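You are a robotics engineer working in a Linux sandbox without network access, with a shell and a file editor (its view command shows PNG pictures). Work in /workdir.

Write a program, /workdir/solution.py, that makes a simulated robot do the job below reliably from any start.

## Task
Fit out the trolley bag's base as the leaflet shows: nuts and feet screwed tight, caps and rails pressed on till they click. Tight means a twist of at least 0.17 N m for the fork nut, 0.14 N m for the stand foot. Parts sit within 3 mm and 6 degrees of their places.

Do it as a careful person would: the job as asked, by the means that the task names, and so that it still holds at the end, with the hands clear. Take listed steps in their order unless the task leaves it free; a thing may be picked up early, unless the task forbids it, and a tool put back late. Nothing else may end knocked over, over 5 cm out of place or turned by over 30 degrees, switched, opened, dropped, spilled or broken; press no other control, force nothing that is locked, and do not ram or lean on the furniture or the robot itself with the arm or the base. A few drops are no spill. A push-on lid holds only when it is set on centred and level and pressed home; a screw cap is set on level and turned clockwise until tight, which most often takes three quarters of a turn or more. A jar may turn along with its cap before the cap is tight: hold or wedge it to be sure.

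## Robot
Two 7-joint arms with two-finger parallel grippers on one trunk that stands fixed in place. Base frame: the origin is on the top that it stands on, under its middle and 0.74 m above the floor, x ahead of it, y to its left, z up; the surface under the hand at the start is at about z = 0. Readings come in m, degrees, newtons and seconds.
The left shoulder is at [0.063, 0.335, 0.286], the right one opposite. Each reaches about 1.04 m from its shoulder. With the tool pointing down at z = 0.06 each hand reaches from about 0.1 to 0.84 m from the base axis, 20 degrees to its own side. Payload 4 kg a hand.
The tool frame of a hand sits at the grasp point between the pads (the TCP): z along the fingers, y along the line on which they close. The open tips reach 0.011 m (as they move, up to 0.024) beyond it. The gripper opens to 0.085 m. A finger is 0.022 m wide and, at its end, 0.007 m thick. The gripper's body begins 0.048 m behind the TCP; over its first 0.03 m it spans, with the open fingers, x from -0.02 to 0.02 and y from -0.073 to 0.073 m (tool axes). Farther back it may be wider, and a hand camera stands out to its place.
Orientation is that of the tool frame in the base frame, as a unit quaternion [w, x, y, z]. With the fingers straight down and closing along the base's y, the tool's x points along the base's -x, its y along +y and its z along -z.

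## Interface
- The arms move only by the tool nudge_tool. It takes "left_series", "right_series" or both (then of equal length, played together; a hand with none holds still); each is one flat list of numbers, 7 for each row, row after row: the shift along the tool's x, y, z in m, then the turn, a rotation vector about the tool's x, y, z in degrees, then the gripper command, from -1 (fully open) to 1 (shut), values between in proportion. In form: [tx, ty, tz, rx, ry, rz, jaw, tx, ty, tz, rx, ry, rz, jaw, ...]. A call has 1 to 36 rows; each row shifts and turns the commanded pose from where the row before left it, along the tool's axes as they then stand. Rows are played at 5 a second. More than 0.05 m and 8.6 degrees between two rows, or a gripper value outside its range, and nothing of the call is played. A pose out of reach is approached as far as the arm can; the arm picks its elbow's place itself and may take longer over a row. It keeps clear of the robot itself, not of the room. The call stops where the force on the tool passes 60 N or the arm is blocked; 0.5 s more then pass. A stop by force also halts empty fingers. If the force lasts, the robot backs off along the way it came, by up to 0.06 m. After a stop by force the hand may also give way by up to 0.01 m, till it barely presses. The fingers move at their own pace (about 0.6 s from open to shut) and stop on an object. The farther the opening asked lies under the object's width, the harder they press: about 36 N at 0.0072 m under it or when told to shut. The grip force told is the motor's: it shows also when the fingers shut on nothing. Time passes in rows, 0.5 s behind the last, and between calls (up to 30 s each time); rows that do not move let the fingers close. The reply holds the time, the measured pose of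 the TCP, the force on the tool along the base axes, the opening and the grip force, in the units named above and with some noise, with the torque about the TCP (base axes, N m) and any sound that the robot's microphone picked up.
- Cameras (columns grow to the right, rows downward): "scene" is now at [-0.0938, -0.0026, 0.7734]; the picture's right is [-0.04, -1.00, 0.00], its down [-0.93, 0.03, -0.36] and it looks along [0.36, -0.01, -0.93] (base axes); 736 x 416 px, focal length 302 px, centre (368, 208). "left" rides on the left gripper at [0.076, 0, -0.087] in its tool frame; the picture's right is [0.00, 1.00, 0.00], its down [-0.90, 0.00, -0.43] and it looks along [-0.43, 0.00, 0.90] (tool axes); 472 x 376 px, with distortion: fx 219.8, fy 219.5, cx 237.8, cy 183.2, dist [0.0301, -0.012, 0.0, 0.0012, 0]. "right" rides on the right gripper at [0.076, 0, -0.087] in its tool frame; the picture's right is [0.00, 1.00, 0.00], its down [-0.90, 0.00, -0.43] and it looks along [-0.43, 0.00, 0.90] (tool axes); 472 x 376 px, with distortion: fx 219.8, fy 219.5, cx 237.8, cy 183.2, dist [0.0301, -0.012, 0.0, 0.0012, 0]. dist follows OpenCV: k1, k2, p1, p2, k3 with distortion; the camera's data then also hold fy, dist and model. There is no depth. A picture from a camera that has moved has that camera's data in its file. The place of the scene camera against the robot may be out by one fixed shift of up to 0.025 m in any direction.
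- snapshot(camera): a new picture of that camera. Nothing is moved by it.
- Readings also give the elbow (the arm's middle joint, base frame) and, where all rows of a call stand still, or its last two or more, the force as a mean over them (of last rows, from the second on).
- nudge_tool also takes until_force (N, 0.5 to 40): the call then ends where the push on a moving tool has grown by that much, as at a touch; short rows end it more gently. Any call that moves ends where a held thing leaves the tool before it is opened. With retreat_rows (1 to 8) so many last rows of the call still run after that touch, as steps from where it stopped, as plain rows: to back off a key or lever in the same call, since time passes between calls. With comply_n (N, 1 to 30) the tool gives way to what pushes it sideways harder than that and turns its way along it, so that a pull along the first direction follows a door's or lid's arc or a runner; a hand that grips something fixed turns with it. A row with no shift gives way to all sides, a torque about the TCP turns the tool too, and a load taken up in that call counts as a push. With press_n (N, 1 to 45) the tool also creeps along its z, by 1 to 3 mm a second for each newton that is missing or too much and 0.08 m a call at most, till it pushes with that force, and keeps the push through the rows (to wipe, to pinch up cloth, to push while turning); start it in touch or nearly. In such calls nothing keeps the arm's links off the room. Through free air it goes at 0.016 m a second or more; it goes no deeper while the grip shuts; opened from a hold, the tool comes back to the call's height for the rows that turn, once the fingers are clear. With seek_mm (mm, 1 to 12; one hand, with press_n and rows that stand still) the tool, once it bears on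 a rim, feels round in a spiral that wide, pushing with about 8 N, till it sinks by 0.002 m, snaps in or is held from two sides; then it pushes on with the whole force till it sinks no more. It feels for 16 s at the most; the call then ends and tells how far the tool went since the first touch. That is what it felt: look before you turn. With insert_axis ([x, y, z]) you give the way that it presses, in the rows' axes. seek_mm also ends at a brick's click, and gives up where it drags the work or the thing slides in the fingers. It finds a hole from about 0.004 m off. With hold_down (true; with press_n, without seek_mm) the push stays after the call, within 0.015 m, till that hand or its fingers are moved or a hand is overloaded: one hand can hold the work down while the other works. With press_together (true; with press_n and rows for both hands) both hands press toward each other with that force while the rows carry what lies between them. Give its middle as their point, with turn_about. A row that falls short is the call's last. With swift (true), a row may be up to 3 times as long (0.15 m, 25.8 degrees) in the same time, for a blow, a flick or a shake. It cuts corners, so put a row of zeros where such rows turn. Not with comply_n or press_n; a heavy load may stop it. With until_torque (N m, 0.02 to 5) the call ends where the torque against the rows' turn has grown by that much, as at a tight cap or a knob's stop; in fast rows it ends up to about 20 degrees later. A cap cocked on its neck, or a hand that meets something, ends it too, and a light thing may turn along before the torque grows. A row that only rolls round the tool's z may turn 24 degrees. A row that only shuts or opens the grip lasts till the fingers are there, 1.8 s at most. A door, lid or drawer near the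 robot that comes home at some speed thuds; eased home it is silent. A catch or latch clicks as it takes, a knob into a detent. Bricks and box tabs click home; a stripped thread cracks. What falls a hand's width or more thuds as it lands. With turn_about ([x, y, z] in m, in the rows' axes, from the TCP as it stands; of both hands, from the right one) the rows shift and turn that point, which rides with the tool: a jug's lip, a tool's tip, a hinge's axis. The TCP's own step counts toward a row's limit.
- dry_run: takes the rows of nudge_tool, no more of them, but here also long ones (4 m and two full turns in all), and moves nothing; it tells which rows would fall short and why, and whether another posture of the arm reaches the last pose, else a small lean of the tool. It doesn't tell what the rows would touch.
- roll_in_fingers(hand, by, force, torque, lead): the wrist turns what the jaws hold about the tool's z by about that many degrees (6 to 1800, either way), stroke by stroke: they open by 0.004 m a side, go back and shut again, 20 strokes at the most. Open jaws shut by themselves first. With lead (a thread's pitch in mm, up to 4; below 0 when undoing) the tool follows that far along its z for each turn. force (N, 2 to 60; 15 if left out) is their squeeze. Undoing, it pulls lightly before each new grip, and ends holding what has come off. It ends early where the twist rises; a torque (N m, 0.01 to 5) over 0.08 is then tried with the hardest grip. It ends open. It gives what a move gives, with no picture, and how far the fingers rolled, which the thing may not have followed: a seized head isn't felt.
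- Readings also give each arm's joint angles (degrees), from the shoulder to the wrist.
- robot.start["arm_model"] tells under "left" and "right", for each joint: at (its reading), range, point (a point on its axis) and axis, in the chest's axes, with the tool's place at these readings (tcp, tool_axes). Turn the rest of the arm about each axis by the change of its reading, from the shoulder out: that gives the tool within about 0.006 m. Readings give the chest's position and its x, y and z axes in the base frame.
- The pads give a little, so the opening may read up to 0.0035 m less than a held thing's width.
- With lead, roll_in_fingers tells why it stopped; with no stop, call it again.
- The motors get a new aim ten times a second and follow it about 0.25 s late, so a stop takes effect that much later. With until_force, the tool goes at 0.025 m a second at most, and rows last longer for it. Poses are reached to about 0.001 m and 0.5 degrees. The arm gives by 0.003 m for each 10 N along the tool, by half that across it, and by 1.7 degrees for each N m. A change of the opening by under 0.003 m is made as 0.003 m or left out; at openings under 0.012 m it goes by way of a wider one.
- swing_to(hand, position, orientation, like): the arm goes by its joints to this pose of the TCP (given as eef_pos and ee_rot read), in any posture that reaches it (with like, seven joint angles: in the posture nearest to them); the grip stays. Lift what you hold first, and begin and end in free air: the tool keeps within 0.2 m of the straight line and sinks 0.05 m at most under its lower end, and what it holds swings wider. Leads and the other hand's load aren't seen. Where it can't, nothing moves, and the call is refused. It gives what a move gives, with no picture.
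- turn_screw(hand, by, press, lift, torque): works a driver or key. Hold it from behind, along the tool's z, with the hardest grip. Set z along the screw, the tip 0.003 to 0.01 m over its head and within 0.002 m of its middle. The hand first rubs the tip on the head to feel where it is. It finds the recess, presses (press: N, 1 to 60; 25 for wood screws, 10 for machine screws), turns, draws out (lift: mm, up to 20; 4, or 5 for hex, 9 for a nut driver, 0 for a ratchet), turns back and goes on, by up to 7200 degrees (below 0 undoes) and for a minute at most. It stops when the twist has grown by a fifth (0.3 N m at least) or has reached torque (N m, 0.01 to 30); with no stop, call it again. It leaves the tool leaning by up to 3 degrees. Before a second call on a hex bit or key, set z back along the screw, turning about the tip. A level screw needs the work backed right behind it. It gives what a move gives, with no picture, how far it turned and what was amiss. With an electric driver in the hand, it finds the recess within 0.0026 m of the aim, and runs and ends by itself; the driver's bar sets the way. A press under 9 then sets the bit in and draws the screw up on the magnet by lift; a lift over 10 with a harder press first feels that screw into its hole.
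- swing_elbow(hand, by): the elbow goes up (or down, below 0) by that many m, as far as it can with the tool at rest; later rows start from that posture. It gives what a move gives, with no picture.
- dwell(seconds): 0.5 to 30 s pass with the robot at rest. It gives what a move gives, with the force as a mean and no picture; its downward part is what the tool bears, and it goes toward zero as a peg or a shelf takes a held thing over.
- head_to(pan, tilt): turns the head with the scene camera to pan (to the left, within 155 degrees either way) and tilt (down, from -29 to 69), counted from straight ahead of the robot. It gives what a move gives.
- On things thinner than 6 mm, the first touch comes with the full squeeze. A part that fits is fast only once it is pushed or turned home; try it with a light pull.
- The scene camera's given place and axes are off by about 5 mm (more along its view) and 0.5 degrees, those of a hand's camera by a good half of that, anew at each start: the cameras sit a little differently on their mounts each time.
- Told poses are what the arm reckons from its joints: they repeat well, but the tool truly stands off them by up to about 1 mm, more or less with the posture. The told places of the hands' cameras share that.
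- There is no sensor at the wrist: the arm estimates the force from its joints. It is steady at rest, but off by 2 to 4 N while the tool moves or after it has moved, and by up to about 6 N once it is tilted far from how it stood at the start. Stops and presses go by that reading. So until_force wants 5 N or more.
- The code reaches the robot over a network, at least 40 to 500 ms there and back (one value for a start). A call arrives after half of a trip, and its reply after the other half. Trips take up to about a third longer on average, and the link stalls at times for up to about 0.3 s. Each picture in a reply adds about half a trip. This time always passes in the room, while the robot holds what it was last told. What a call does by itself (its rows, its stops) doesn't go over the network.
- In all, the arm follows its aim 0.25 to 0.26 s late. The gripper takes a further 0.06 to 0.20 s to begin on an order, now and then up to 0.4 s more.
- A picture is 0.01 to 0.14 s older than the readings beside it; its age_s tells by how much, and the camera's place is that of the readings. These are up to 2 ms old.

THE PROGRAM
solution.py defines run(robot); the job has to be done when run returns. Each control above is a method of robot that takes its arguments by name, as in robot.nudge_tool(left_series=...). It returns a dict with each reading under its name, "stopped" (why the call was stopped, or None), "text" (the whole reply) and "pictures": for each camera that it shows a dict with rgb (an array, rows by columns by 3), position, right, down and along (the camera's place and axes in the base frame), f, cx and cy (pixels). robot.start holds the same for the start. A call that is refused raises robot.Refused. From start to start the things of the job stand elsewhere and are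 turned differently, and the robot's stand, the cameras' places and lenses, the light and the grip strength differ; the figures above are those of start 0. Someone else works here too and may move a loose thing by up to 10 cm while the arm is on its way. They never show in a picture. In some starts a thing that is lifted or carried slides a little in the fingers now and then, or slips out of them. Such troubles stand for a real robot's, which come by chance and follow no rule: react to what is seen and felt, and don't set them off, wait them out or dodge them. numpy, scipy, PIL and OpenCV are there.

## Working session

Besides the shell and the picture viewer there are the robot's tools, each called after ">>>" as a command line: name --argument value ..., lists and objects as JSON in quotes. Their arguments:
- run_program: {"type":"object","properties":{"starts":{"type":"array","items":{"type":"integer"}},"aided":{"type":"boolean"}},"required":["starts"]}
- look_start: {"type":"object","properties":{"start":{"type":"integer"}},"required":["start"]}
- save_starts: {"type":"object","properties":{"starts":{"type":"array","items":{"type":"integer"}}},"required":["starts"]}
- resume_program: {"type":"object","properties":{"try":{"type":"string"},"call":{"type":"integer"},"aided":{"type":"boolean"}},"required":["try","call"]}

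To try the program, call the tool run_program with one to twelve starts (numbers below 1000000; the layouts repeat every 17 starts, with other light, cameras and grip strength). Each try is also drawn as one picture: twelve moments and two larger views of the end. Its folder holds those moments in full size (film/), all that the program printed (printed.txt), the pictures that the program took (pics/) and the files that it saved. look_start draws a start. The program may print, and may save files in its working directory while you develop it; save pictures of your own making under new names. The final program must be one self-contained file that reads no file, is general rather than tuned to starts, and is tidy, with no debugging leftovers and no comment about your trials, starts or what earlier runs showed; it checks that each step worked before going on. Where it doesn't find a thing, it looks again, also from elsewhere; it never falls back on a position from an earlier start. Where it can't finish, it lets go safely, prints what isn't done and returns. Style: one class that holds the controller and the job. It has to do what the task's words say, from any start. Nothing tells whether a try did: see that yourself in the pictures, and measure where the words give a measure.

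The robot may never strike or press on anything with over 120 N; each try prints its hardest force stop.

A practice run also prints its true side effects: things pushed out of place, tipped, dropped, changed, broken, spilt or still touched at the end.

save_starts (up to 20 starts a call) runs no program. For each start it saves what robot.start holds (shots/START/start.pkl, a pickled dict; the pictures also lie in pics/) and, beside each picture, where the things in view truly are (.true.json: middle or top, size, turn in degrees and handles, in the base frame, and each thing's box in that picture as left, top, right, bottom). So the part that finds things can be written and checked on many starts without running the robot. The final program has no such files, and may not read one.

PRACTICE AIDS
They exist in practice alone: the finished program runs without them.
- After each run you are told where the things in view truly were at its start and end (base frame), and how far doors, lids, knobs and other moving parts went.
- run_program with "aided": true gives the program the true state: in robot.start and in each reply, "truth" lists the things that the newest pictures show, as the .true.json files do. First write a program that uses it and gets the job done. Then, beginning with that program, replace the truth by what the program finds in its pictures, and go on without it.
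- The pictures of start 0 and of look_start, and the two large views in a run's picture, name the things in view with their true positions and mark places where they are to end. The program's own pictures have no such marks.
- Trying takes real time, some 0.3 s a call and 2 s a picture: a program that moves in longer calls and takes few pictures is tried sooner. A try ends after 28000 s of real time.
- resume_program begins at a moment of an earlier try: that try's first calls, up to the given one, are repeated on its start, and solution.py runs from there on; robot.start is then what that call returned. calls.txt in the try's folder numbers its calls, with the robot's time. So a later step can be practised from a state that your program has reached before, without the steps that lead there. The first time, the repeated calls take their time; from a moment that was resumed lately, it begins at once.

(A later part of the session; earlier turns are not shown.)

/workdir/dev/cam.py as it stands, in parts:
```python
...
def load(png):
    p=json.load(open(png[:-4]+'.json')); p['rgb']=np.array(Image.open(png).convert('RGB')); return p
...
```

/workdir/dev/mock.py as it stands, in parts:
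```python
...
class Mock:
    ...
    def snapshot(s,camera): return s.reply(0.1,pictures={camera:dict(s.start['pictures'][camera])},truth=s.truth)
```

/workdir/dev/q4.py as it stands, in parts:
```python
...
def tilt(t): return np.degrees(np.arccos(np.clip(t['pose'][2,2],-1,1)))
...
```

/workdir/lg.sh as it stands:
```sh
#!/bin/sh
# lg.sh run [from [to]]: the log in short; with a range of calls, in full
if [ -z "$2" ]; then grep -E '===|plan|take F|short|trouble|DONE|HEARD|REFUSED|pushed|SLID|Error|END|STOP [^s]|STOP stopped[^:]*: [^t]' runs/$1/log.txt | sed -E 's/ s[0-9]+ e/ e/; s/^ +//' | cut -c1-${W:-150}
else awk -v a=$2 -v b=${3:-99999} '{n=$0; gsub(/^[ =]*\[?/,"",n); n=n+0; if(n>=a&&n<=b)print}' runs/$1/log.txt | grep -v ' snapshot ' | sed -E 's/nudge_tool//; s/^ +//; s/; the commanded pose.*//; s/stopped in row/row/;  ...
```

```bash
cd /workdir && cat > dev/camlist.py <<'EOF'
import sys, glob, json, numpy as np
run = sys.argv[1]; a, b = map(int, sys.argv[2:4])
calls = [l.split() for l in open(f'runs/{run}/calls.txt')]; snaps = [c for c in calls if c[3] == 'snapshot']
fs = [f for f in sorted(glob.glob(f'runs/{run}/pics/*.json'), key=lambda f: int(f.split('/')[-1].split('_')[0])) if not f.split('/')[-1].startswith('000')]
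for f, s in zip(fs, snaps):
    if a <= int(s[0]) <= b:
        c = json.load(open(f)); R = np.array([c['right'], c['down'], c['along']]).T
        C = np.array([[0, 1, 0], [-0.9028, 0, -0.4301], [-0.4301, 0, 0.9028]]).T; T = R @ C.T
        print(s[0], s[1], f.split('/')[-1][:-5], ((np.array(c['position']) - T @ (0.0763, 0, -0.0866)) * 1000).round().astype(int), 'lean', round(np.degrees(np.arccos(np.clip(-T[2, 2], -1, 1)))), 'yaw', round(np.degrees(np.arctan2(T[1, 1], T[0, 1]))))
EOF
python3 dev/camlist.py 026_start205 170 400
```

```text
177 742.6 210_right [ 351 -239  192] lean 0 yaw -90
180 746.3 213_right [ 351 -189  156] lean 0 yaw -90
185 755.4 219_right [ 351 -189  166] lean 0 yaw -90
188 763.1 222_right [ 371 -399  146] lean 0 yaw -180
191 767.5 225_right [ 321 -399  102] lean 0 yaw -180
199 787.0 233_right [301 112 152] lean 1 yaw 0
203 794.7 237_right [323 -46  64] lean 0 yaw 1
207 801.4 242_right [350 116  91] lean 0 yaw 1
212 811.1 247_right [351  57 146] lean 0 yaw 1
215 820.6 250_right [329 162 139] lean 0 yaw -92
218 825.2 253_right [321 206  97] lean 0 yaw -90
226 852.2 262_right [ 352 -194  148] lean 0 yaw 90
230 859.6 266_right [322 -81  61] lean 0 yaw 90
234 866.3 270_right [ 350 -247   96] lean 1 yaw 91
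252 891.0 288_right [323 -81  61] lean 0 yaw 90
256 897.8 293_right [ 350 -247   96] lean 1 yaw 91
297 951.0 335_right [ 469 -151  148] lean 0 yaw 60
307 967.9 345_right [ 520 -149  147] lean 0 yaw 34
310 976.5 348_right [ 499 -198  147] lean 5 yaw -32
313 983.1 351_right [ 457 -171   92] lean 5 yaw -32
321 1000.2 360_right [ 401 -275  152] lean 0 yaw 0
324 1011.2 363_scene [-65 -19 667] lean 52 yaw -101
327 1017.2 366_right [ 439 -135  152] lean 0 yaw -90
335 1029.8 374_scene [-65 -19 667] lean 52 yaw -101
338 1036.0 377_right [ 477 -150  181] lean 0 yaw -90
340 1042.0 379_right [ 143 -470  187] lean 15 yaw -90
342 1046.7 381_right [ 483 -509  181] lean 0 yaw -120
345 1059.5 384_right [ 445 -185  147] lean 5 yaw 88
348 1063.2 387_right [ 447 -136   92] lean 5 yaw 88
356 1088.5 396_right [ 403 -259  152] lean 0 yaw -180
360 1096.3 400_right [ 322 -101   64] lean 0 yaw -180
364 1103.1 404_right [ 351 -262   91] lean 0 yaw -180
369 1113.6 409_right [ 351 -207  146] lean 1 yaw -180
372 1119.0 412_right [ 336 -372  154] lean 15 yaw -180
375 1122.9 415_right [ 288 -372  100] lean 15 yaw -180
383 1142.9 423_right [301  -7 156] lean 0 yaw 0
387 1149.7 428_right [322 -31  68] lean 1 yaw 0
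391 1155.3 432_right [351  -9  94] lean 1 yaw 0
394 1160.0 435_right [351  10  95] lean 0 yaw 0
399 1171.3 440_right [351 -10 138] lean 0 yaw 90
```

```bash
cd /workdir && sed -n 224,324p runs/026_start205/calls.txt | awk '{printf "%s:%s:%s ", $1,$2,substr($4,1,5)}'; python3 -c "
import cv2,numpy as np
L=[cv2.imread(f'runs/026_start205/pics/{n}_right.png') for n in (262,266,270,293,335,345,348,351,360)]
cv2.imwrite('v/a.png',np.vstack([np.hstack(L[:3]),np.hstack(L[3:6]),np.hstack(L[6:])]))"
```

```text
224:850.6:swing 225:851.9:nudge 226:852.2:snaps 227:855.0:nudge 228:856.9:nudge 229:859.2:nudge 230:859.6:snaps 231:861.8:nudge 232:864.2:nudge 233:865.9:nudge 234:866.3:snaps 235:867.9:nudge 236:869.3:nudge 237:870.4:nudge 238:871.5:nudge 239:872.8:nudge 240:873.9:nudge 241:875.0:nudge 242:876.3:nudge 243:877.4:nudge 244:878.5:nudge 245:880.0:nudge 246:881.0:nudge 247:882.5:nudge 248:883.6:nudge 249:886.1:nudge 250:888.0:nudge 251:890.6:nudge 252:891.0:snaps 253:893.1:nudge 254:895.7:nudge 255:897.4:nudge 256:897.8:snaps 257:899.5:nudge 258:900.8:nudge 259:901.9:nudge 260:903.0:nudge 261:904.3:nudge 262:905.4:nudge 263:906.5:nudge 264:907.9:nudge 265:909.0:nudge 266:910.0:nudge 267:911.4:nudge 268:912.5:nudge 269:913.5:nudge 270:915.0:nudge 271:916.0:nudge 272:917.1:nudge 273:918.8:nudge 274:919.9:nudge 275:921.0:nudge 276:922.9:nudge 277:924.0:nudge 278:925.1:nudge 279:926.8:nudge 280:927.9:nudge 281:929.0:nudge 282:930.7:nudge 283:931.8:nudge 284:932.9:nudge 285:934.7:nudge 286:935.8:nudge 287:936.9:nudge 288:938.6:nudge 289:939.7:nudge 290:940.8:nudge 291:942.6:nudge 292:943.6:nudge 293:945.1:nudge 294:946.6:nudge 295:949.3:swing 296:950.6:nudge 297:951.0:snaps 298:952.5:nudge 299:954.4:nudge 300:957.4:nudge 301:958.7:nudge 302:960.4:nudge 303:961.7:nudge 304:963.4:nudge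 305:965.4:nudge 306:967.5:swing 307:967.9:snaps 308:971.6:nudge 309:976.1:swing 310:976.5:snaps 311:980.8:nudge 312:982.8:nudge 313:983.1:snaps 314:987.1:nudge 315:990.4:nudge 316:991.8:nudge 317:993.7:nudge 318:995.0:nudge 319:998.5:swing 320:999.9:nudge 321:1000.2:snaps 322:1002.1:nudge 323:1010.8:swing 324:1011.2:snaps 
```

View /workdir/v/a.png

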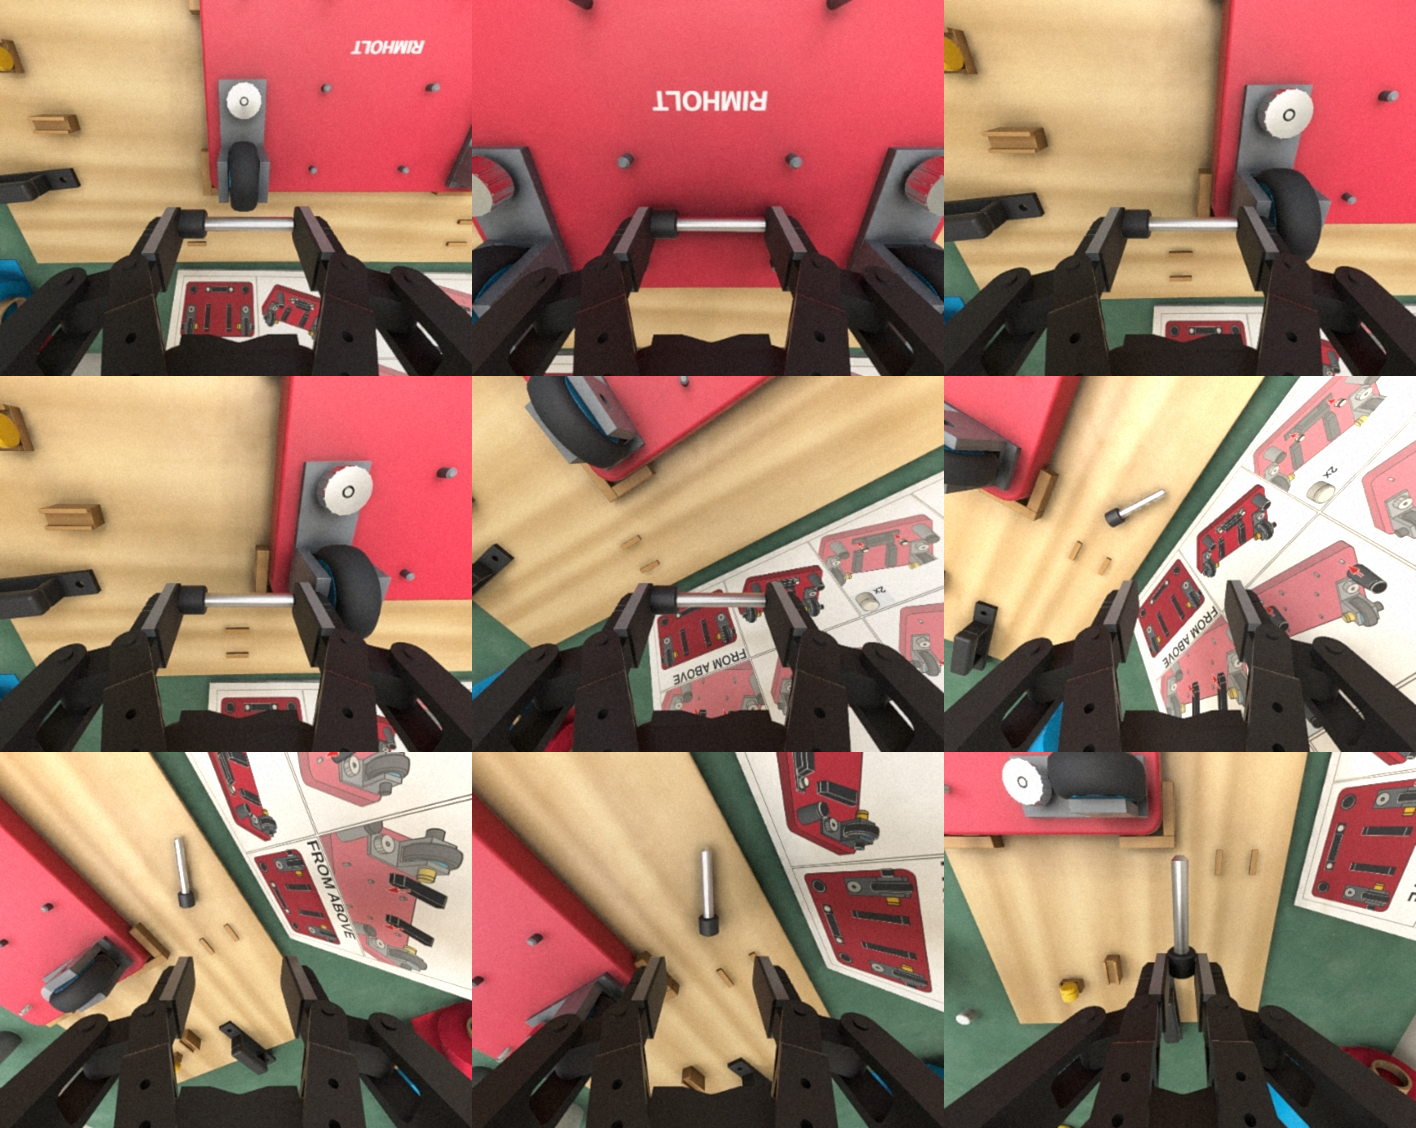

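```bash
cd /workdir && cat > dev/pins.py <<'EOF'
import sys, glob, re
for run in sys.argv[1:]:
    for f in sorted(glob.glob(f'runs/{run}_start*/log.txt')):
        for block in open(f).read().split('=== ')[1:]:
            if 'axle pin' not in block.split('\n')[0] or 'take True' not in block: continue
            m = re.findall(r'again (\w+) axle pin(\[[^\]]*\]).*cost(\S+) lean(\d+) w(\d+) open(\d+) rest (.*)', block)[-1]
            shorts = [round(float(x) * 1000) for x in re.findall(r'short (-?[\d.]+)', block)]
            H = re.findall(r"until_force.*H(\[[^\]]*\]t\d+)", block)
            if len(shorts) != 1 or m[4] != '16' or m[6] != 'None':
                print(f.split('/')[1], block.split('\n')[0][:6], m, shorts, 'SLID' * ('SLID' in block), H[1:2])
EOF
python3 dev/pins.py 020 021 022 024 | cut -c1-230
```

```text
020_start21 [237]  ('left', '[266 455  15]', '10.3', '16', '16', '28', 'None') [44, 44, 44, 44, 45, 44, 44, 45, 44, 45, 44, 45, 45, 45, 44, 44] SLID ['[ 4.1  0.4 -6.3]t85']
020_start29 [235]  ('left', '[ 270 -218   27]', '5.2', '0', '16', '32', 'None') [15, 47, -1]  ['[ 0.3 -0.3 -0.1]t90']
021_start12 [247]  ('left', '[ 270 -219   27]', '2.2', '0', '16', '32', 'None') []  []
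021_start12 [264]  ('left', '[380 409  15]', '2.8', '5', '16', '32', 'None') []  []
021_start13 [370]  ('right', '[320 208  27]', '2.2', '0', '16', '32', 'None') []  []
021_start13 [390]  ('right', '[410  25  16]', '8.7', '0', '63', '71', 'None') [] SLID []
021_start16 [489]  ('right', '[ 270 -218   27]', '3.9', '15', '16', '32', 'None') []  []
021_start16 [506]  ('right', '[421 -96  16]', '4.5', '5', '16', '24', 'None') [] SLID []
021_start2 [456]  ('right', '[321 208  27]', '2.2', '0', '16', '32', 'None') []  []
021_start2 [474]  ('right', '[338 -88  43]', '10.4', '16', '16', '20', 'None') []  []
021_start20 [538]  ('left', '[321 -69  27]', '2.2', '0', '16', '32', 'None') []  []
021_start20 [580]  ('left', '[272 342  45]', '7.6', '23', '16', '28', '[1. 0. 0.]') []  []
021_start20 [620]  ('left', '[440 220  16]', '10.3', '15', '63', '71', 'None') []  []
021_start3 [574]  ('left', '[322 -66  27]', '2.2', '0', '16', '32', 'None') []  []
021_start3 [589]  ('left', '[429 203  14]', '2.8', '5', '16', '32', 'None') []  []
021_start30 [178]  ('right', '[321 208  27]', '2.3', '0', '16', '32', 'None') []  []
021_start5 [352]  ('left', '[322 308  27]', '3.1', '0', '16', '32', 'None') []  []
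021_start5 [366]  ('right', '[ 380 -367   12]', '4.1', '10', '16', '32', 'None') []  []
021_start6 [309]  ('left', '[ 320 -268   27]', '2.8', '0', '16', '32', 'None') []  []
021_start6 [332]  ('left', '[349 243  16]', '7.8', '16', '16', '22', 'None') []  []
021_start8 [332]  ('left', '[ 321 -168   27]', '2.9', '0', '16', '28', 'None') []  []
021_start8 [351]  ('left', '[422 108  15]', '2.8', '5', '16', '32', 'None') []  []
022_start36 [219]  ('right', '[319 203  16]', '5.6', '5', '16', '32', 'None') [45, 45, 45, 45, 43, 11, 45, -2] SLID ['[ 3.7  0.5 -6.9]t85']
022_start46 [226]  ('left', '[266 354  15]', '9.0', '16', '16', '24', 'None') [45, 45, 45, 45, 44, 44, 45, 45, 45, 44, 44, 44, 44, 44, 44, 44] SLID ['[ 3.3 -0.2 -6.7]t85']
024_start51 [247]  ('right', '[ 320 -367   27]', '5.8', '0', '16', '32', 'None') [48, 46, 48, -1]  ['[ 0.1 -0.1  0.6]t92']
024_start56 [206]  ('left', '[320 308  27]', '6.1', '0', '16', '32', 'None') [48, 48, 20, 48, 49, 49, 49, 48, 48, 48, 48, 48, 48, 48, 47, 48] SLID ['[ 1.4  0.3 -1. ]t86']
024_start60 [214]  ('right', '[319 308  27]', '6.6', '15', '16', '32', 'None') [48, 48, 15, 48, 48, 47, 16, 49, 46, 0]  ['[ 0.2 -0.   0.9]t93']
024_start61 [258]  ('left', '[319 308  27]', '6.2', '0', '16', '32', 'None') [50, 49, 50, 1]  ['[1.7 0.3 0.6]t92']
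024_start65 [196]  ('left', '[321 507  27]', '5.3', '0', '16', '32', 'None') [48, 48, 46, 48, 48, 48, 37, 48, 47, 16, 48, 16, 48, 48, 30, 49]  ['[ 0.5 -0.2  0.5]t93']
```

```bash
cd /workdir && for s in 111 114 208; do echo $s; python3 dev/camlist.py 026_start$s 100 420 | awk '{z=$0; sub(/.*\[/,"",z); sub(/\].*/,"",z); split(z,a," "); if (a[3]<100 && $0 !~ /scene/) print}' | head -24 | cut -c1-60 | paste - - ; done
```

```text
111
105 428.6 129_right [ 148 -218   75] lean 30 yaw -39	121 466.8 147_left [  73 -167   83] lean 0 yaw -74
132 481.6 158_left [297 -87  92] lean 0 yaw -60	201 763.1 232_left [323  55  63] lean 0 yaw 0
205 768.6 236_left [351 216  90] lean 1 yaw 0	222 794.4 254_left [318 328  91] lean 5 yaw 1
234 818.9 267_left [324 -14  60] lean 1 yaw 180	238 824.6 271_left [ 354 -175   87] lean 0 yaw 180
255 847.3 288_left [324 -13  60] lean 0 yaw -180	259 853.3 292_left [ 353 -176   86] lean 0 yaw -180
314 922.1 349_left [ 311 -226   90] lean 0 yaw -180	326 940.6 361_left [324 -14  63] lean 0 yaw 180
330 946.1 365_left [ 352 -175   90] lean 1 yaw 180	353 987.4 389_left [323  56  66] lean 0 yaw 0
357 991.9 393_left [352  79  91] lean 0 yaw 0	360 995.8 396_left [353  98  92] lean 0 yaw 0
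380 1029.8 417_left [287 325  99] lean 15 yaw 0	392 1052.6 429_left [324 -14  67] lean 0 yaw 180
396 1057.3 433_left [352 -35  93] lean 0 yaw 180	399 1061.1 437_left [352 -55  93] lean 0 yaw 180
114
110 269.6 134_left [245 178  92] lean 0 yaw 135	125 472.0 152_left [  7 447  75] lean 30 yaw 17
156 526.6 185_left [246 -38  91] lean 0 yaw -135	231 800.9 265_left [274 104  64] lean 0 yaw 1
235 806.3 269_left [300 267  90] lean 0 yaw 1	252 825.9 287_left [273 105  63] lean 1 yaw 1
256 831.4 291_left [300 267  90] lean 0 yaw 1	322 912.1 359_left [273 104  63] lean 0 yaw -180
326 917.4 363_left [302 265  90] lean 0 yaw -180	340 936.5 377_left [290 389  97] lean 15 yaw 180
352 965.7 390_left [274  33  63] lean 0 yaw 0	356 970.9 394_left [ 303 -127   90] lean 0 yaw 0
379 1016.5 418_left [273 105  67] lean 0 yaw 1	383 1020.6 422_left [303 127  92] lean 0 yaw 1
386 1024.1 425_left [303 145  93] lean 0 yaw 0	406 1055.9 445_left [236 373  99] lean 15 yaw 0
418 1078.1 458_left [273  35  67] lean 0 yaw 180	
208
110 267.1 133_right [246 280  93] lean 0 yaw -45	126 478.2 152_left [ -7 437  74] lean 30 yaw 31
146 511.9 176_left [390 170  91] lean 1 yaw -60	157 527.5 187_left [247  61  91] lean 0 yaw -90
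229 798.8 264_left [274 204  63] lean 0 yaw 0	233 804.1 268_left [303 367  89] lean 0 yaw 0
250 823.0 285_left [273 205  63] lean 0 yaw 0	254 828.4 290_left [303 367  89] lean 0 yaw 0
320 906.0 357_left [275 199  63] lean 0 yaw 0	324 911.3 361_left [304 361  90] lean 0 yaw 0
341 934.1 379_left [421 270  90] lean 0 yaw 0	353 958.1 391_left [274 130  63] lean 0 yaw 180
357 963.3 395_left [302 -30  91] lean 1 yaw 179	380 999.7 419_left [274 202  65] lean 0 yaw 0
384 1003.8 423_left [303 223  92] lean 0 yaw 0	387 1007.3 426_left [303 242  91] lean 0 yaw 0
407 1039.8 447_left [238 471  99] lean 15 yaw 0	419 1063.3 459_left [274 131  68] lean 1 yaw 180
```

```bash
cd /workdir && W=175 ./lg.sh 024_start56 206 252 | grep -v "pan share\|swing" | sed "s/{'until_force': 6}/F6/"; echo; W=175 ./lg.sh 024_start65 203 232 | grep -v "pan share\|swing" | sed "s/{'until_force': 6}/F6/"
```

```text
[206]   pan [289.4  20.1  36.9] [-0.09 -0.04  0.6 ]
[206]   standoff [0.68 0.67 0.64 0.6  0.49 0.53 0.51 0.51] 80.2317
[206] confirm -0.0001 True
[206] DONE wheel R true-est [-0.5  0.4 -1. ] yaw1.0 tilt90
=== [206] t722 cpu62 axle pin L try 1
[206] plan left axle pin[320 308  27]z-0.00 s2847 e0.74 g0.8 cost5.2 lean0 w16 open32 rest None
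207 t724   l[352.7 -86.8 165.6] l0 y91 w49.6 F[ 0 -2  1]
210 t728   l[319.4 339.5 145.9] l0 y-180 w49.6 F[-1 -1  2]
211 t730   l[319.4 339.6 101.1] l0 y-180 w49.6 F[ 0 -2  1]
[212] again left axle pin[320 308  27]z0.00 s1351 e0.59 g0.8 cost6.1 lean0 w16 open32 rest None
213 t732   l[319.8 338.6 101. ] l0 y-180 w31.6 F[ 0 -3  2]
214 t735  F6 l[319.7 339.2  45.5] l0 y-180 w31.6 F[ 2 -1  1]
215 t736   l[319.5 339.2  45.6] l0 y-179 w15.6 F[ 2 -2  1]
216 t737   l[320.  339.  152.7] l0 y-179 w15.6 F[ 1 -2 -1] H[-0.  -0.6 -0.6]t90
[216] take True
217 t738   l[320.3 338.8 182.2] l0 y-179 w15.6 F[ 1 -1  0] H[-0.2 -0.3 -0.1]t90
219 t742   l[299.6 213.8 151.5] l0 y-179 w15.6 F[1 0 2] H[-0.2 -0.  -0.8]t90
[220]   held share [0.77 0.76] 167.6382
[220]   held [-0.  -0.2 -0.5] [ 0.   -0.05 -0.07] true-est [-0.2  0.2  0.3] yaw-180.0 tilt90
[220]   pan [290.5  21.1  37.2] [-0.03 -0.06  0.43]
221 t744   l[322.7  56.2 150.5] l0 y-180 w15.6 F[2 1 1] H[ 0.3  0.  -0.4]t90
222 t746   l[323.2  56.7  72.9] l0 y-180 w15.6 F[-1 -1  0] H[0.8 0.5 0. ]t90
223 t748  F6 l[323.5  56.1  63.5] l0 y-180 w15.6 F[ 0 -1  2] H[ 0.1 -0.2 -0.3]t90 STOP row 8: touch
[224]   held share [0.77 0.68] 166.1705
[224]   SLID [-0.7  0.1  0.9] [-0.   -4.11  0.  ] true-est [ 0.3 -0.9  2.4] yaw180.0 tilt90
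225 t750   l[323.3  57.  151.8] l0 y-180 w15.6 F[ 1 -2  1] H[ 0.8  0.5 -1.2]t90
[225]   pan [290.5  21.1  37.2] [-0.03 -0.06  0.42]
226 t752   l[349.8 219.5 150.6] l4 y-180 w15.6 F[ 1 -1  0] H[ 1.1  0.1 -1.2]t86
227 t754   l[350.4 218.8  89.3] l4 y-180 w15.6 F[-1 -1  1] H[ 1.4 -0.3 -1.5]t86
[228]   pan [290.1  21.   37.1] [-0.09 -0.07  0.34]
[228] aim [351.22 162.55  89.76]
229 t755   l[350.4 215.9  89.6] l4 y-180 w15.6 F[0 0 2] H[ 1.5 -0.3 -1.2]t86
230 t756  F6 l[349.9 210.8  89.9] l4 y-179 w15.6 F[1 1 0] H[ 1.4  0.3 -1. ]t86 STOP row 4: touch
[230] short 0.0483
231 t757   l[349.8 215.1  89.9] l4 y-179 w15.6 F[ 1 -2  1] H[ 1.6  0.2 -1.6]t86
232 t758   l[350.9 216.   90.7] l4 y-179 w15.6 F[ 1 -1  0] H[ 1.5  0.3 -1.9]t86
233 t759  F6 l[350.5 210.9  90.5] l4 y-179 w15.6 F[ 1 -1  1] H[ 1.4 -0.  -1.1]t86 STOP row 4: touch
[233] short 0.0484
234 t760   l[351.3 215.3  90.9] l4 y-180 w15.6 F[ 2 -2  1] H[ 0.8 -0.5 -0.8]t86
235 t761   l[350.4 215.7  88.2] l4 y-180 w15.6 F[ 3 -2  0] H[ 1.2 -0.4 -1.4]t86
236 t764  F6 l[350.9 183.1  88.5] l4 y-180 w15.6 F[ 0 -1  2] H[ 0.6  0.1 -1.2]t87 STOP row 13: touch
[236] short 0.0205
237 t766   l[350.7 215.9  88.6] l4 y-180 w15.6 F[ 1 -3  2] H[ 1.4 -0.1 -1. ]t87
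238 t766   l[349.8 215.7  91.5] l4 y-180 w15.6 F[-1 -3  2] H[ 1.2  0.1 -1.2]t87
239 t768  F6 l[350.  211.   91.4] l4 y-180 w15.6 F[ 2 -2  1] H[ 1.5  0.3 -1.3]t87 STOP row 4: touch
[239] short 0.0485
240 t769   l[350.1 215.4  91.4] l4 y-180 w15.6 F[ 2 -2  0] H[ 0.9  0.5 -1.3]t87
241 t770   l[350.1 215.5 150.8] l4 y-180 w15.6 F[ 2 -3  0] H[ 1.   0.4 -0.9]t87
[241]   pan [290.1  21.   37.1] [-0.1  -0.07  0.34]
242 t772   l[322.5  55.9 150.2] l4 y-180 w15.6 F[ 0 -1  1] H[ 1.3 -0.2 -0.4]t87
243 t774   l[323.1  55.8  72.5] l4 y-180 w15.6 F[ 2 -1  1] H[ 1.3  0.4 -1.1]t87
244 t776  F6 l[322.9  55.5  63.1] l4 y-180 w15.6 F[ 1 -1  3] H[ 1.   0.2 -1.6]t87 STOP row 7: touch
[245]   held share [0.78 0.77] 166.5033
[245]   held [-0.1 -0.  -0. ] [ 0.   -0.11 -0.04] true-est [-0.2 -1.   2.2] yaw-165.0 tilt87
246 t778   l[323.1  56.6 151.6] l4 y-180 w15.6 F[ 2 -1  0] H[ 1.2  0.4 -1.6]t87
[246]   pan [290.1  21.   37.1] [-0.1  -0.07  0.34]
247 t780   l[349.8 218.5 151.5] l4 y-180 w15.6 F[ 2 -2  1] H[ 1.   0.1 -0.7]t87
248 t781   l[350.5 218.   90.6] l4 y-180 w15.6 F[-1 -1  3] H[ 0.6 -0.2 -1.7]t87
[249]   pan [290.8  20.1  37. ] [-0.02  0.01  0.55]
[249] aim [351.3  161.8   90.29]
250 t782   l[350.5 214.8  90.3] l4 y-180 w15.6 F[ 0 -2  2] H[ 1.4 -0.1 -0.9]t87
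251 t784  F6 l[350.1 211.1  90.6] l4 y-180 w15.6 F[0 0 0] H[ 1.7 -0.5 -1.6]t87 STOP row 4: touch
[251] short 0.0493
252 t785   l[350.1 214.2  90.6] l4 y-180 w15.6 F[1 0 1] H[ 0.8  0.4 -1.7]t87

203 t716   l[320.7 537.8 101.4] l0 y0 w31.7 F[-2  2  4]
204 t719  F6 l[320.5 537.7  45.5] l0 y0 w31.7 F[-1 -1  5]
205 t720   l[320.2 537.6  45.6] l0 y0 w15.6 F[-1 -1  6]
206 t722   l[319.8 537.2 152.8] l0 y0 w15.6 F[-2  2  1] H[ 0.7  0.1 -0.5]t90
[206] take True
207 t723   l[320.5 537.4 181.9] l0 y0 w15.6 F[-1 -1  0] H[ 0.6 -0.5 -0.3]t90
209 t729   l[303.   25.2 151.8] l0 y-180 w15.6 F[-2 -1  4] H[ 0.1 -1.3 -0.5]t90
[210]   held share [0.79 0.78] 123.9748
[210]   held [-0.   0.  -0.4] [ 0.   -0.1  -0.03] true-est [ 0.3 -0.1  0.1] yaw-1.0 tilt90
[210]   pan [289.9 220.3  37.3] [-0.01 -0.   -0.23]
211 t732   l[322.7 184.9 152. ] l0 y180 w15.6 F[ 0 -1  3] H[-0.2 -0.2  1.1]t93
212 t733   l[322.7 184.5  73.4] l0 y180 w15.6 F[-2  1  3] H[ 0.4 -0.2  0.5]t93
213 t735  F6 l[322.4 185.   63.6] l0 y180 w15.6 F[-3  0  5] H[-0.1 -0.5  0.7]t93 STOP row 7: touch
[214]   held share [0.52 0.52] 124.3838
[214]   held [0.3 0.1 0. ] [-0.   -0.02 -0.02] true-est [ 0.6  0.4 -0.9] yaw-14.0 tilt93
215 t737   l[322.6 185.2 151.8] l0 y180 w15.6 F[-1  2  0] H[-0.2 -0.4  1.1]t93
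[215]   pan [289.9 220.3  37.2] [-0.01 -0.   -0.23]
216 t739   l[350.8  23.8 151.7] l0 y180 w15.6 F[-1  1  4] H[ 0.3 -1.   0.8]t93
217 t740   l[351.2  23.5  91.5] l0 y180 w15.6 F[-1  0  3] H[ 0.  -0.6  0.6]t93
[218]   pan [289.7 220.2  37.1] [ 0.   -0.01 -0.1 ]
[218] aim [351.51  79.93  90.8 ]
219 t742   l[351.5  27.3  90.8] l0 y180 w15.6 F[-1 -1  2] H[-0.2 -0.6  1. ]t93
220 t743  F6 l[351.8  32.   91.4] l0 y180 w15.6 F[-1 -3  3] H[ 0.5 -0.2  0.5]t93 STOP row 5: touch
[220] short 0.0479
221 t744   l[351.   27.1  90.6] l0 y180 w15.6 F[-1  1  2] H[-0.4 -1.   0.7]t93
222 t744   l[352.7  26.7  90.5] l0 y180 w15.6 F[-1  1  2] H[ 0.1 -0.3  0.5]t93
223 t746  F6 l[351.9  32.   90.4] l0 y180 w15.6 F[-2 -2  1] H[ 0.5 -1.   0.5]t93 STOP row 4: touch
[223] short 0.0479
224 t747   l[351.3  26.9  90.4] l0 y180 w15.6 F[-1  0  1] H[ 0.5 -0.6  0.6]t93
225 t748   l[351.4  26.9  92.4] l0 y180 w15.6 F[-1  0  0] H[ 0.4 -0.5  0.5]t93
226 t749  F6 l[351.8  33.9  92.8] l0 y180 w15.6 F[0 0 4] H[-0.5 -1.1  0. ]t92 STOP row 5: touch
[226] short 0.0460
227 t750   l[351.1  26.9  91.8] l0 y180 w15.6 F[-2  0  4] H[-0.5 -0.8  0. ]t92
228 t751   l[350.6  27.5  89.2] l0 y180 w15.6 F[-2 -1  4] H[ 0.1 -1.3  0.4]t92
229 t752  F6 l[351.2  31.8  89.5] l0 y180 w15.6 F[-4 -2  4] H[ 0.3 -0.8  0.6]t92 STOP row 5: touch
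[229] short 0.0481
230 t753   l[350.4  27.2  89.2] l0 y180 w15.6 F[-3  1  4] H[-0.3 -0.6  0.3]t92
231 t754   l[350.5  27.2 151.2] l0 y180 w15.6 F[-1  0  1] H[-0.3 -0.5  0.3]t92
[231]   pan [289.7 220.2  37.1] [ 0.   -0.01 -0.1 ]
232 t756   l[321.9 185.5 151.8] l0 y-180 w15.6 F[ 1 -2  2] H[ 0.2 -0.3  0.2]t92
```

```bash
cd /workdir && cat > solution.py <<'EOF'
import numpy as np
def run(robot):
    s = robot.start
    for k in ('time_s', 'left_eef_pos', 'left_ee_rot', 'left_gripper_width', 'left_force', 'stopped'): print(k, s.get(k))
    print([l for l in s['text'].split('\n') if 'heard' in l])
    r = robot.snapshot(camera='left')
    print([(t['name'], t['centre'], t['yaw'], t['tilt']) for t in r['truth'] if 'nut' in t['name'] or 'handle cap' in t['name'] or 'pan' in t['name']])
EOF
```

```text
(no output)
```

>>> resume_program --try "026_start118" --call 208 --aided true

```text
start 118: the program ran to its end; ended at 763 s after 1 calls; force stops 0; side effects: none; picture: runs/027_start118/film.png
truly, at the start (base frame, m): grab handle middle [0.391, -0.334, 0.024], turned -97.0 degrees; wheel fork middle [0.451, 0.343, 0.033], turned 176.0 degrees; trolley wheel middle [0.405, 0.235, 0.037], turned -24.0 degrees; axle pin middle [0.27, 0.358, 0.027], turned -180.0 degrees; wheel fork middle [0.33, -0.169, 0.033], turned -14.0 degrees; trolley wheel middle [0.405, -0.095, 0.037], turned -24.0 degrees; axle pin middle [0.271, -0.217, 0.027], turned 0.0 degrees; axle cap middle [0.217, 0.38, 0.026], turned 180.0 degrees; skid rail middle [0.39, 0.415, 0.018], turned -90.0 degrees; stand foot middle [0.2, 0.327, 0.04], turned 93.0 degrees; handle cap middle [0.114, 0.246, 0.008], turned 79.0 degrees; fork nut middle [0.108, -0.264, 0.012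], turned 89.0 degrees; axle cap middle [0.217, -0.24, 0.026], turned 0.0 degrees; skid rail middle [0.308, 0.344, 0.018], turned -177.0 degrees; stand foot middle [0.14, -0.123, 0.04], turned -169.0 degrees; handle cap middle [0.063, -0.256, 0.007], turned -52.0 degrees
truly, at the end (base frame, m): grab handle middle [0.391, -0.334, 0.023], turned -97.0 degrees; wheel fork middle [0.278, -0.038, 0.061], turned -90.0 degrees; wheel fork middle [0.278, 0.178, 0.061], turned -89.0 degrees; trolley wheel middle [0.405, -0.095, 0.037], turned -8.0 degrees; axle pin middle [0.271, -0.217, 0.027], turned 0.0 degrees; fork nut middle [0.209, 0.17, 0.045], turned -151.0 degrees; axle cap middle [0.217, 0.38, 0.026], turned 180.0 degrees; stand foot middle [0.2, 0.327, 0.04], turned 93.0 degrees; handle cap middle [0.114, 0.246, 0.008], turned 79.0 degrees; fork nut middle [0.108, -0.264, 0.012], turned 89.0 degrees; axle cap middle [0.217, -0.24, 0.026], turned 0.0 degrees; stand foot middle [0.14, -0.123, 0.04], turned -169.0 degrees; handle cap middle [0.063, -0.256, 0.007], turned -52.0 degrees; trolley pan middle [0.239, 0.07, 0.034], turned -90.0 degrees; trolley kit board middle [0.29, 0.07, 0.014], turned -90.0 degrees; lining middle [0.079, -0.656, 0.015], its own corners [[0.041, -0.686, 0.001], [-0.009, -0.619, 0.001], [0.042, -0.617, 0.028], [0.161, -0.731, 0.001]], 31% lying open
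time_s 762.1
left_eef_pos [0.1062, -0.2518, 0.0333]
left_ee_rot [-0.004, 0.012, 0.965, -0.26]
left_gripper_width 0.0367
left_force [1.1, -0.3, 1.6]
stopped None
[]
[('handle cap', [0.114, 0.246, 0.008], 79.0, 86), ('fork nut', [0.108, -0.264, 0.012], 89.0, 90), ('handle cap', [0.063, -0.256, 0.007], -52.0, 0)]
```

```bash
cd /workdir; cp final_026.py solution.py; ls -d runs/027*; ls runs/027*/pics | tail -3
```

```text
runs/027_start118
249_left.json
249_left.png
```

```bash
cd /workdir && cat > dev/pins2.py <<'EOF'
import sys, glob, re
for run in sys.argv[1:]:
    for f in sorted(glob.glob(f'runs/{run}_start*/log.txt')):
        for block in open(f).read().split('=== ')[1:]:
            if 'axle pin' not in block.split('\n')[0] or 'take True' not in block: continue
            m = re.findall(r'again (\w+) axle pin(\[[^\]]*\]).*cost(\S+) lean(\d+) w(\d+) open(\d+) rest (.*)', block)[-1]
            shorts = [round(float(x) * 1000) for x in re.findall(r'short (-?[\d.]+)', block)]
            held = re.findall(r"held share (\[[^\]]*\]).*\n.*(?:held|SLID) \[[^\]]*\] \[([^\]]*)\] true-est.*tilt(\d+)", block)
            H = re.findall(r"until_force.* l(\d+) y.*H(\[[^\]]*\]t\d+)", block)
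            print(f.split('/')[1][4:], 'z', m[1].split()[-1][:-1], 'l', m[3], [(h[0], round(float(h[1].split()[1]), 1), h[2]) for h in held], H[1:2], len(shorts))
EOF
python3 dev/pins2.py 024 022 | tr -d "'" | cut -c1-200
```

```text
start51 z 27 l 0 [([0.8  0.78], 0.0, 90), ([0.75 0.75], -0.1, 90)] [(0, [-0.1  0.1 -0.2]t90)] 1
start51 z 27 l 0 [([0.7  0.68], -0.1, 90), ([0.75 0.74], 0.0, 90)] [(0, [ 0.1 -0.1  0.6]t92)] 4
start52 z 27 l 0 [([0.67 0.67], 0.1, 90), ([0.67 0.66], -0.2, 90)] [(0, [ 0.6 -0.9 -0.1]t90)] 1
start52 z 27 l 0 [([0.43 0.42 0.43 0.42], -0.1, 90), ([0.49 0.47], -0.3, 90)] [(0, [-0.7 -0.1  0.2]t90)] 1
start54 z 27 l 0 [([0.71 0.7 ], -0.0, 90), ([0.73 0.73], -0.1, 90)] [(0, [-0.3  0.6 -0. ]t90)] 1
start54 z 27 l 0 [([0.73 0.72], 0.0, 90), ([0.56 0.55], -0.2, 90)] [(1, [0.  0.3 0.5]t90)] 1
start56 z 27 l 0 [([0.77 0.76], -0.1, 90), ([0.77 0.68], -4.1, 90), ([0.78 0.77], -0.1, 87), ([0.71 0.7 ], 0.1, 83)] [(4, [ 1.4  0.3 -1. ]t86)] 16
start56 z 27 l 0 [([0.68 0.68], 0.0, 90), ([0.78 0.77], -0.1, 90)] [(0, [-0.4 -0.5  0.1]t90)] 1
start56 z 14 l 5 [([0.8  0.79], 0.0, 89), ([0.72 0.71], -0.1, 89)] [(0, [-0.5  0.3 -0.7]t90)] 1
start57 z 27 l 0 [([0.56 0.55], 0.1, 90), ([0.74 0.74], -0.1, 90)] [(0, [-0.3  0.4 -0.2]t90)] 1
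start57 z 27 l 0 [([0.61 0.6 ], -0.1, 90), ([0.54 0.52], -0.2, 90)] [(1, [-0.6 -0.  -0.1]t90)] 1
start58 z 27 l 0 [([0.82 0.81], 0.1, 90), ([0.66 0.65], -0.1, 90)] [(0, [-0.5  0.3 -0.2]t90)] 1
start58 z 27 l 15 [([0.83 0.82], -0.1, 90), ([0.66 0.65], -0.3, 90)] [(0, [-0.3 -0.9 -0.1]t90)] 1
start59 z 27 l 0 [([0.78 0.76], 0.2, 90), ([0.72 0.71], -0.2, 90)] [(0, [ 0.3 -0.2 -0.1]t90)] 1
start59 z 27 l 0 [([0.59 0.58], 0.1, 90), ([0.53 0.53], -0.1, 90)] [(0, [-0.7 -0.2 -0. ]t90)] 1
start60 z 27 l 0 [([0.57 0.56], -0.1, 90), ([0.79 0.78], -0.1, 90)] [(0, [ 0.2  0.7 -0.1]t90)] 1
start60 z 27 l 15 [([0.75 0.75], 0.0, 93), ([0.45 0.45], -0.0, 93), ([0.49 0.49], 0.0, 92)] [(0, [ 0.2 -0.   0.9]t93)] 10
start61 z 27 l 0 [([0.76 0.74], -0.1, 92), ([0.71 0.68], -0.0, 92)] [(0, [1.7 0.3 0.6]t92)] 4
start61 z 27 l 0 [([0.78 0.77], -0.1, 90), ([0.6 0.6], -0.1, 90)] [(0, [-0.3 -0.7 -0.2]t90)] 1
start63 z 27 l 0 [([0.75 0.75], 0.0, 90), ([0.61 0.6 ], -0.2, 90)] [(0, [-0.1 -0.9 -0.1]t90)] 1
start63 z 27 l 15 [([0.82 0.82], -0.0, 90), ([0.67 0.67], -0.2, 90)] [(1, [-0.4 -0.5 -0.4]t90)] 1
start65 z 27 l 0 [([0.58 0.57], 0.0, 90), ([0.74 0.73], -0.0, 90)] [(0, [ 0.2  0.3 -0. ]t90)] 1
start65 z 27 l 0 [([0.79 0.78], -0.1, 90), ([0.52 0.52], -0.0, 93), ([0.54 0.54], 0.0, 92), ([0.79 0.79], 0.1, 93)] [(0, [ 0.5 -0.2  0.5]t93)] 16
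start65 z 17 l 0 [([0.68 0.6 ], 4.0, 95), ([0.57 0.56], 0.1, 90)] [(4, [-0.3 -0.9 -0. ]t90)] 1
start67 z 27 l 15 [([0.54 0.53], -0.0, 90), ([0.77 0.76], -0.2, 90)] [(0, [ 0.6 -0.5  0.1]t90)] 1
start67 z 27 l 15 [([0.68 0.66], -0.1, 90), ([0.5  0.49], -0.1, 90)] [(0, [-0.5  0.1  0. ]t90)] 1
start36 z 16 l 5 [([0.71 0.65], -0.1, 85), ([0.59 0.58], -0.1, 85), ([0.45 0.44], -0.1, 88)] [(0, [ 3.7  0.5 -6.9]t85)] 8
start36 z 27 l 0 [([0.7  0.69], 0.0, 90), ([0.66 0.65], 0.0, 90)] [(0, [ 0.4  0.4 -0.2]t90)] 1
start37 z 27 l 0 [([0.86 0.78], 4.0, 94), ([0.6  0.59], -0.0, 90)] [(4, [-0.6  0.8 -0.1]t90)] 1
start37 z 27 l 0 [([0.78 0.76], 0.1, 90), ([0.68 0.67], -0.1, 90)] [(0, [-0.8 -0.2  0.3]t90)] 1
start38 z 27 l 0 [([0.75 0.75], -0.1, 90), ([0.72 0.71], -0.3, 90)] [(0, [-0.6 -0.4  0.3]t90)] 1
start38 z 27 l 0 [([0.77 0.76], -0.2, 90), ([0.68 0.67], -0.3, 90)] [(1, [-0.7  1.1 -0. ]t90)] 1
start39 z 27 l 0 [([0.73 0.72], -0.0, 90), ([0.56 0.55], 0.1, 90)] [(0, [ 0.6 -0.4  0. ]t90)] 1
start39 z 27 l 0 [([0.74 0.72], -0.2, 90), ([0.63 0.62], -0.1, 90)] [(0, [-0.3  0.6  0.2]t90)] 1
start40 z 27 l 0 [([0.78 0.77], -0.0, 90), ([0.63 0.62], -0.1, 90)] [(0, [ 0.3 -0.9 -0.7]t90)] 1
start40 z 27 l 0 [([0.5  0.47], 0.3, 90), ([0.7  0.69], -0.3, 90)] [(0, [-1.  -0.4 -0.5]t90)] 1
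start42 z 27 l 0 [([0.64 0.63], 0.0, 92), ([0.69 0.68], 0.0, 92)] [(0, [ 1.1 -0.2  0. ]t91)] 1
start42 z 27 l 0 [([0.58 0.57], 0.1, 90), ([0.58 0.56], 0.1, 90)] [(0, [ 1.  -0.2 -0. ]t90)] 1
start44 z 27 l 0 [([0.79 0.78], -0.0, 90), ([0.52 0.51], -0.2, 90)] [(0, [-0.3  0.2 -0.1]t90)] 1
start44 z 27 l 0 [([0.69 0.68], -0.2, 90), ([0.72 0.71], -0.2, 90)] [(1, [-0.3 -0.1 -0.3]t90)] 1
start45 z 27 l 15 [([0.66 0.65], 0.0, 90), ([0.79 0.77], -0.1, 90)] [(0, [-0.1  0.2  0.2]t90)] 1
start45 z 27 l 15 [([0.73 0.73], -0.1, 90), ([0.53 0.52], -0.2, 90)] [(0, [-0.1  0.2 -0.1]t90)] 1
start46 z 27 l 0 [([0.74 0.69], 0.2, 90), ([0.69 0.67], -0.0, 89)] [(0, [-0.7 -0.4 -0.7]t90)] 1
start46 z 15 l 16 [([0.68 0.63], -0.1, 85), ([0.62 0.6 ], -0.1, 84), ([0.57 0.56], -0.1, 84), ([0.69 0.68], -0.1, 85)] [(0, [ 3.3 -0.2 -6.7]t85)] 16
start46 z 15 l 5 [([0.77 0.76], -0.2, 90), ([0.7 0.7], -0.2, 90)] [(1, [-0.4 -0.6 -0.1]t90)] 1
start47 z 27 l 0 [([0.78 0.76], -0.2, 90), ([0.79 0.78], -0.1, 90)] [(0, [-0.5  0.3  0.2]t90)] 1
start47 z 27 l 0 [([0.75 0.75], 0.1, 90), ([0.77 0.76], -0.1, 90)] [(0, [ 0.2 -0.6 -0.2]t90)] 1
start49 z 27 l 15 [([0.63 0.62], 0.1, 89), ([0.73 0.72], 0.0, 89)] [(0, [-0.8 -0.8 -0.1]t89)] 1
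start49 z 27 l 15 [([0.54 0.52], 0.1, 90), ([0.46 0.45], -0.2, 90)] [(0, [-0.7  0.4 -0.4]t90)] 1
start50 z 27 l 0 [([0.57 0.55], -0.1, 90), ([0.75 0.74], -0.2, 90)] [(1, [-0.2 -0.4 -0.1]t90)] 1
start50 z 27 l 15 [([0.78 0.77], -0.2, 90), ([0.69 0.67], 0.0, 90)] [(0, [-0.2  0.   0.1]t90)] 1
```

```bash
cd /workdir && python3 dev/camlist.py 026_start118 25 200 | cut -c1-58 | paste - - ; python3 dev/crops.py 026_start118 0.24 0.175 0.05 100 240 0.06
```

```text
25 88.5 036_right [ 129 -195  241] lean 10 yaw 30	28 117.3 040_right [ 289 -135  146] lean 1 yaw -14
31 122.0 044_right [ 336 -147  107] lean 0 yaw -14	39 144.1 055_right [303 129 168] lean 0 yaw -90
42 148.4 058_right [301 178 106] lean 0 yaw -90	47 157.0 064_right [302 178 136] lean 0 yaw -90
51 168.4 069_right [436 268 150] lean 27 yaw -93	54 173.8 073_right [439 318  96] lean 27 yaw -93
59 190.8 079_left [407 425 149] lean 52 yaw -4	62 196.7 082_left [457 421  85] lean 52 yaw -4
67 222.3 089_right [432 318 151] lean 30 yaw -30	77 242.3 100_right [425 322 151] lean 30 yaw -30
78 246.4 101_scene [-72   6 663] lean 50 yaw -86	80 252.2 103_right [448 163 182] lean 0 yaw -30
82 255.8 105_right [420 254 156] lean 20 yaw -30	85 269.8 109_right [362 344 152] lean 30 yaw 30
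95 289.0 120_right [421 328 153] lean 30 yaw 30	99 301.0 125_right [366 345 152] lean 30 yaw 30
109 319.2 136_right [426 330 153] lean 30 yaw 30	114 336.5 142_left [462 365 146] lean 0 yaw 88
117 339.9 145_left [459 315 108] lean 0 yaw 88	125 363.1 154_left [351 -53 178] lean 0 yaw 180
129 372.3 159_left [ 354 -267  178] lean 1 yaw -120	139 394.1 170_left [ 384 -285  145] lean 0 yaw 151
142 400.0 173_left [ 333 -258  105] lean 1 yaw 157	150 419.5 182_left [301 -88 168] lean 0 yaw 90
153 423.7 185_left [302 -39 105] lean 0 yaw 90	158 432.3 190_left [302 -39 134] lean 0 yaw 90
162 447.2 195_left [210 521 145] lean 46 yaw 12	165 451.9 198_left [160 510  63] lean 46 yaw 12
173 474.2 207_left [210 214 153] lean 1 yaw 135	176 478.4 210_left [245 178  90] lean 0 yaw 135
182 507.8 217_left [250 182 133] lean 4 yaw 45	186 515.3 221_left [211 213 147] lean 0 yaw 135
189 518.6 224_left [246 179 125] lean 1 yaw 135	199 707.0 237_left [247 177 127] lean 0 yaw -111
14
```

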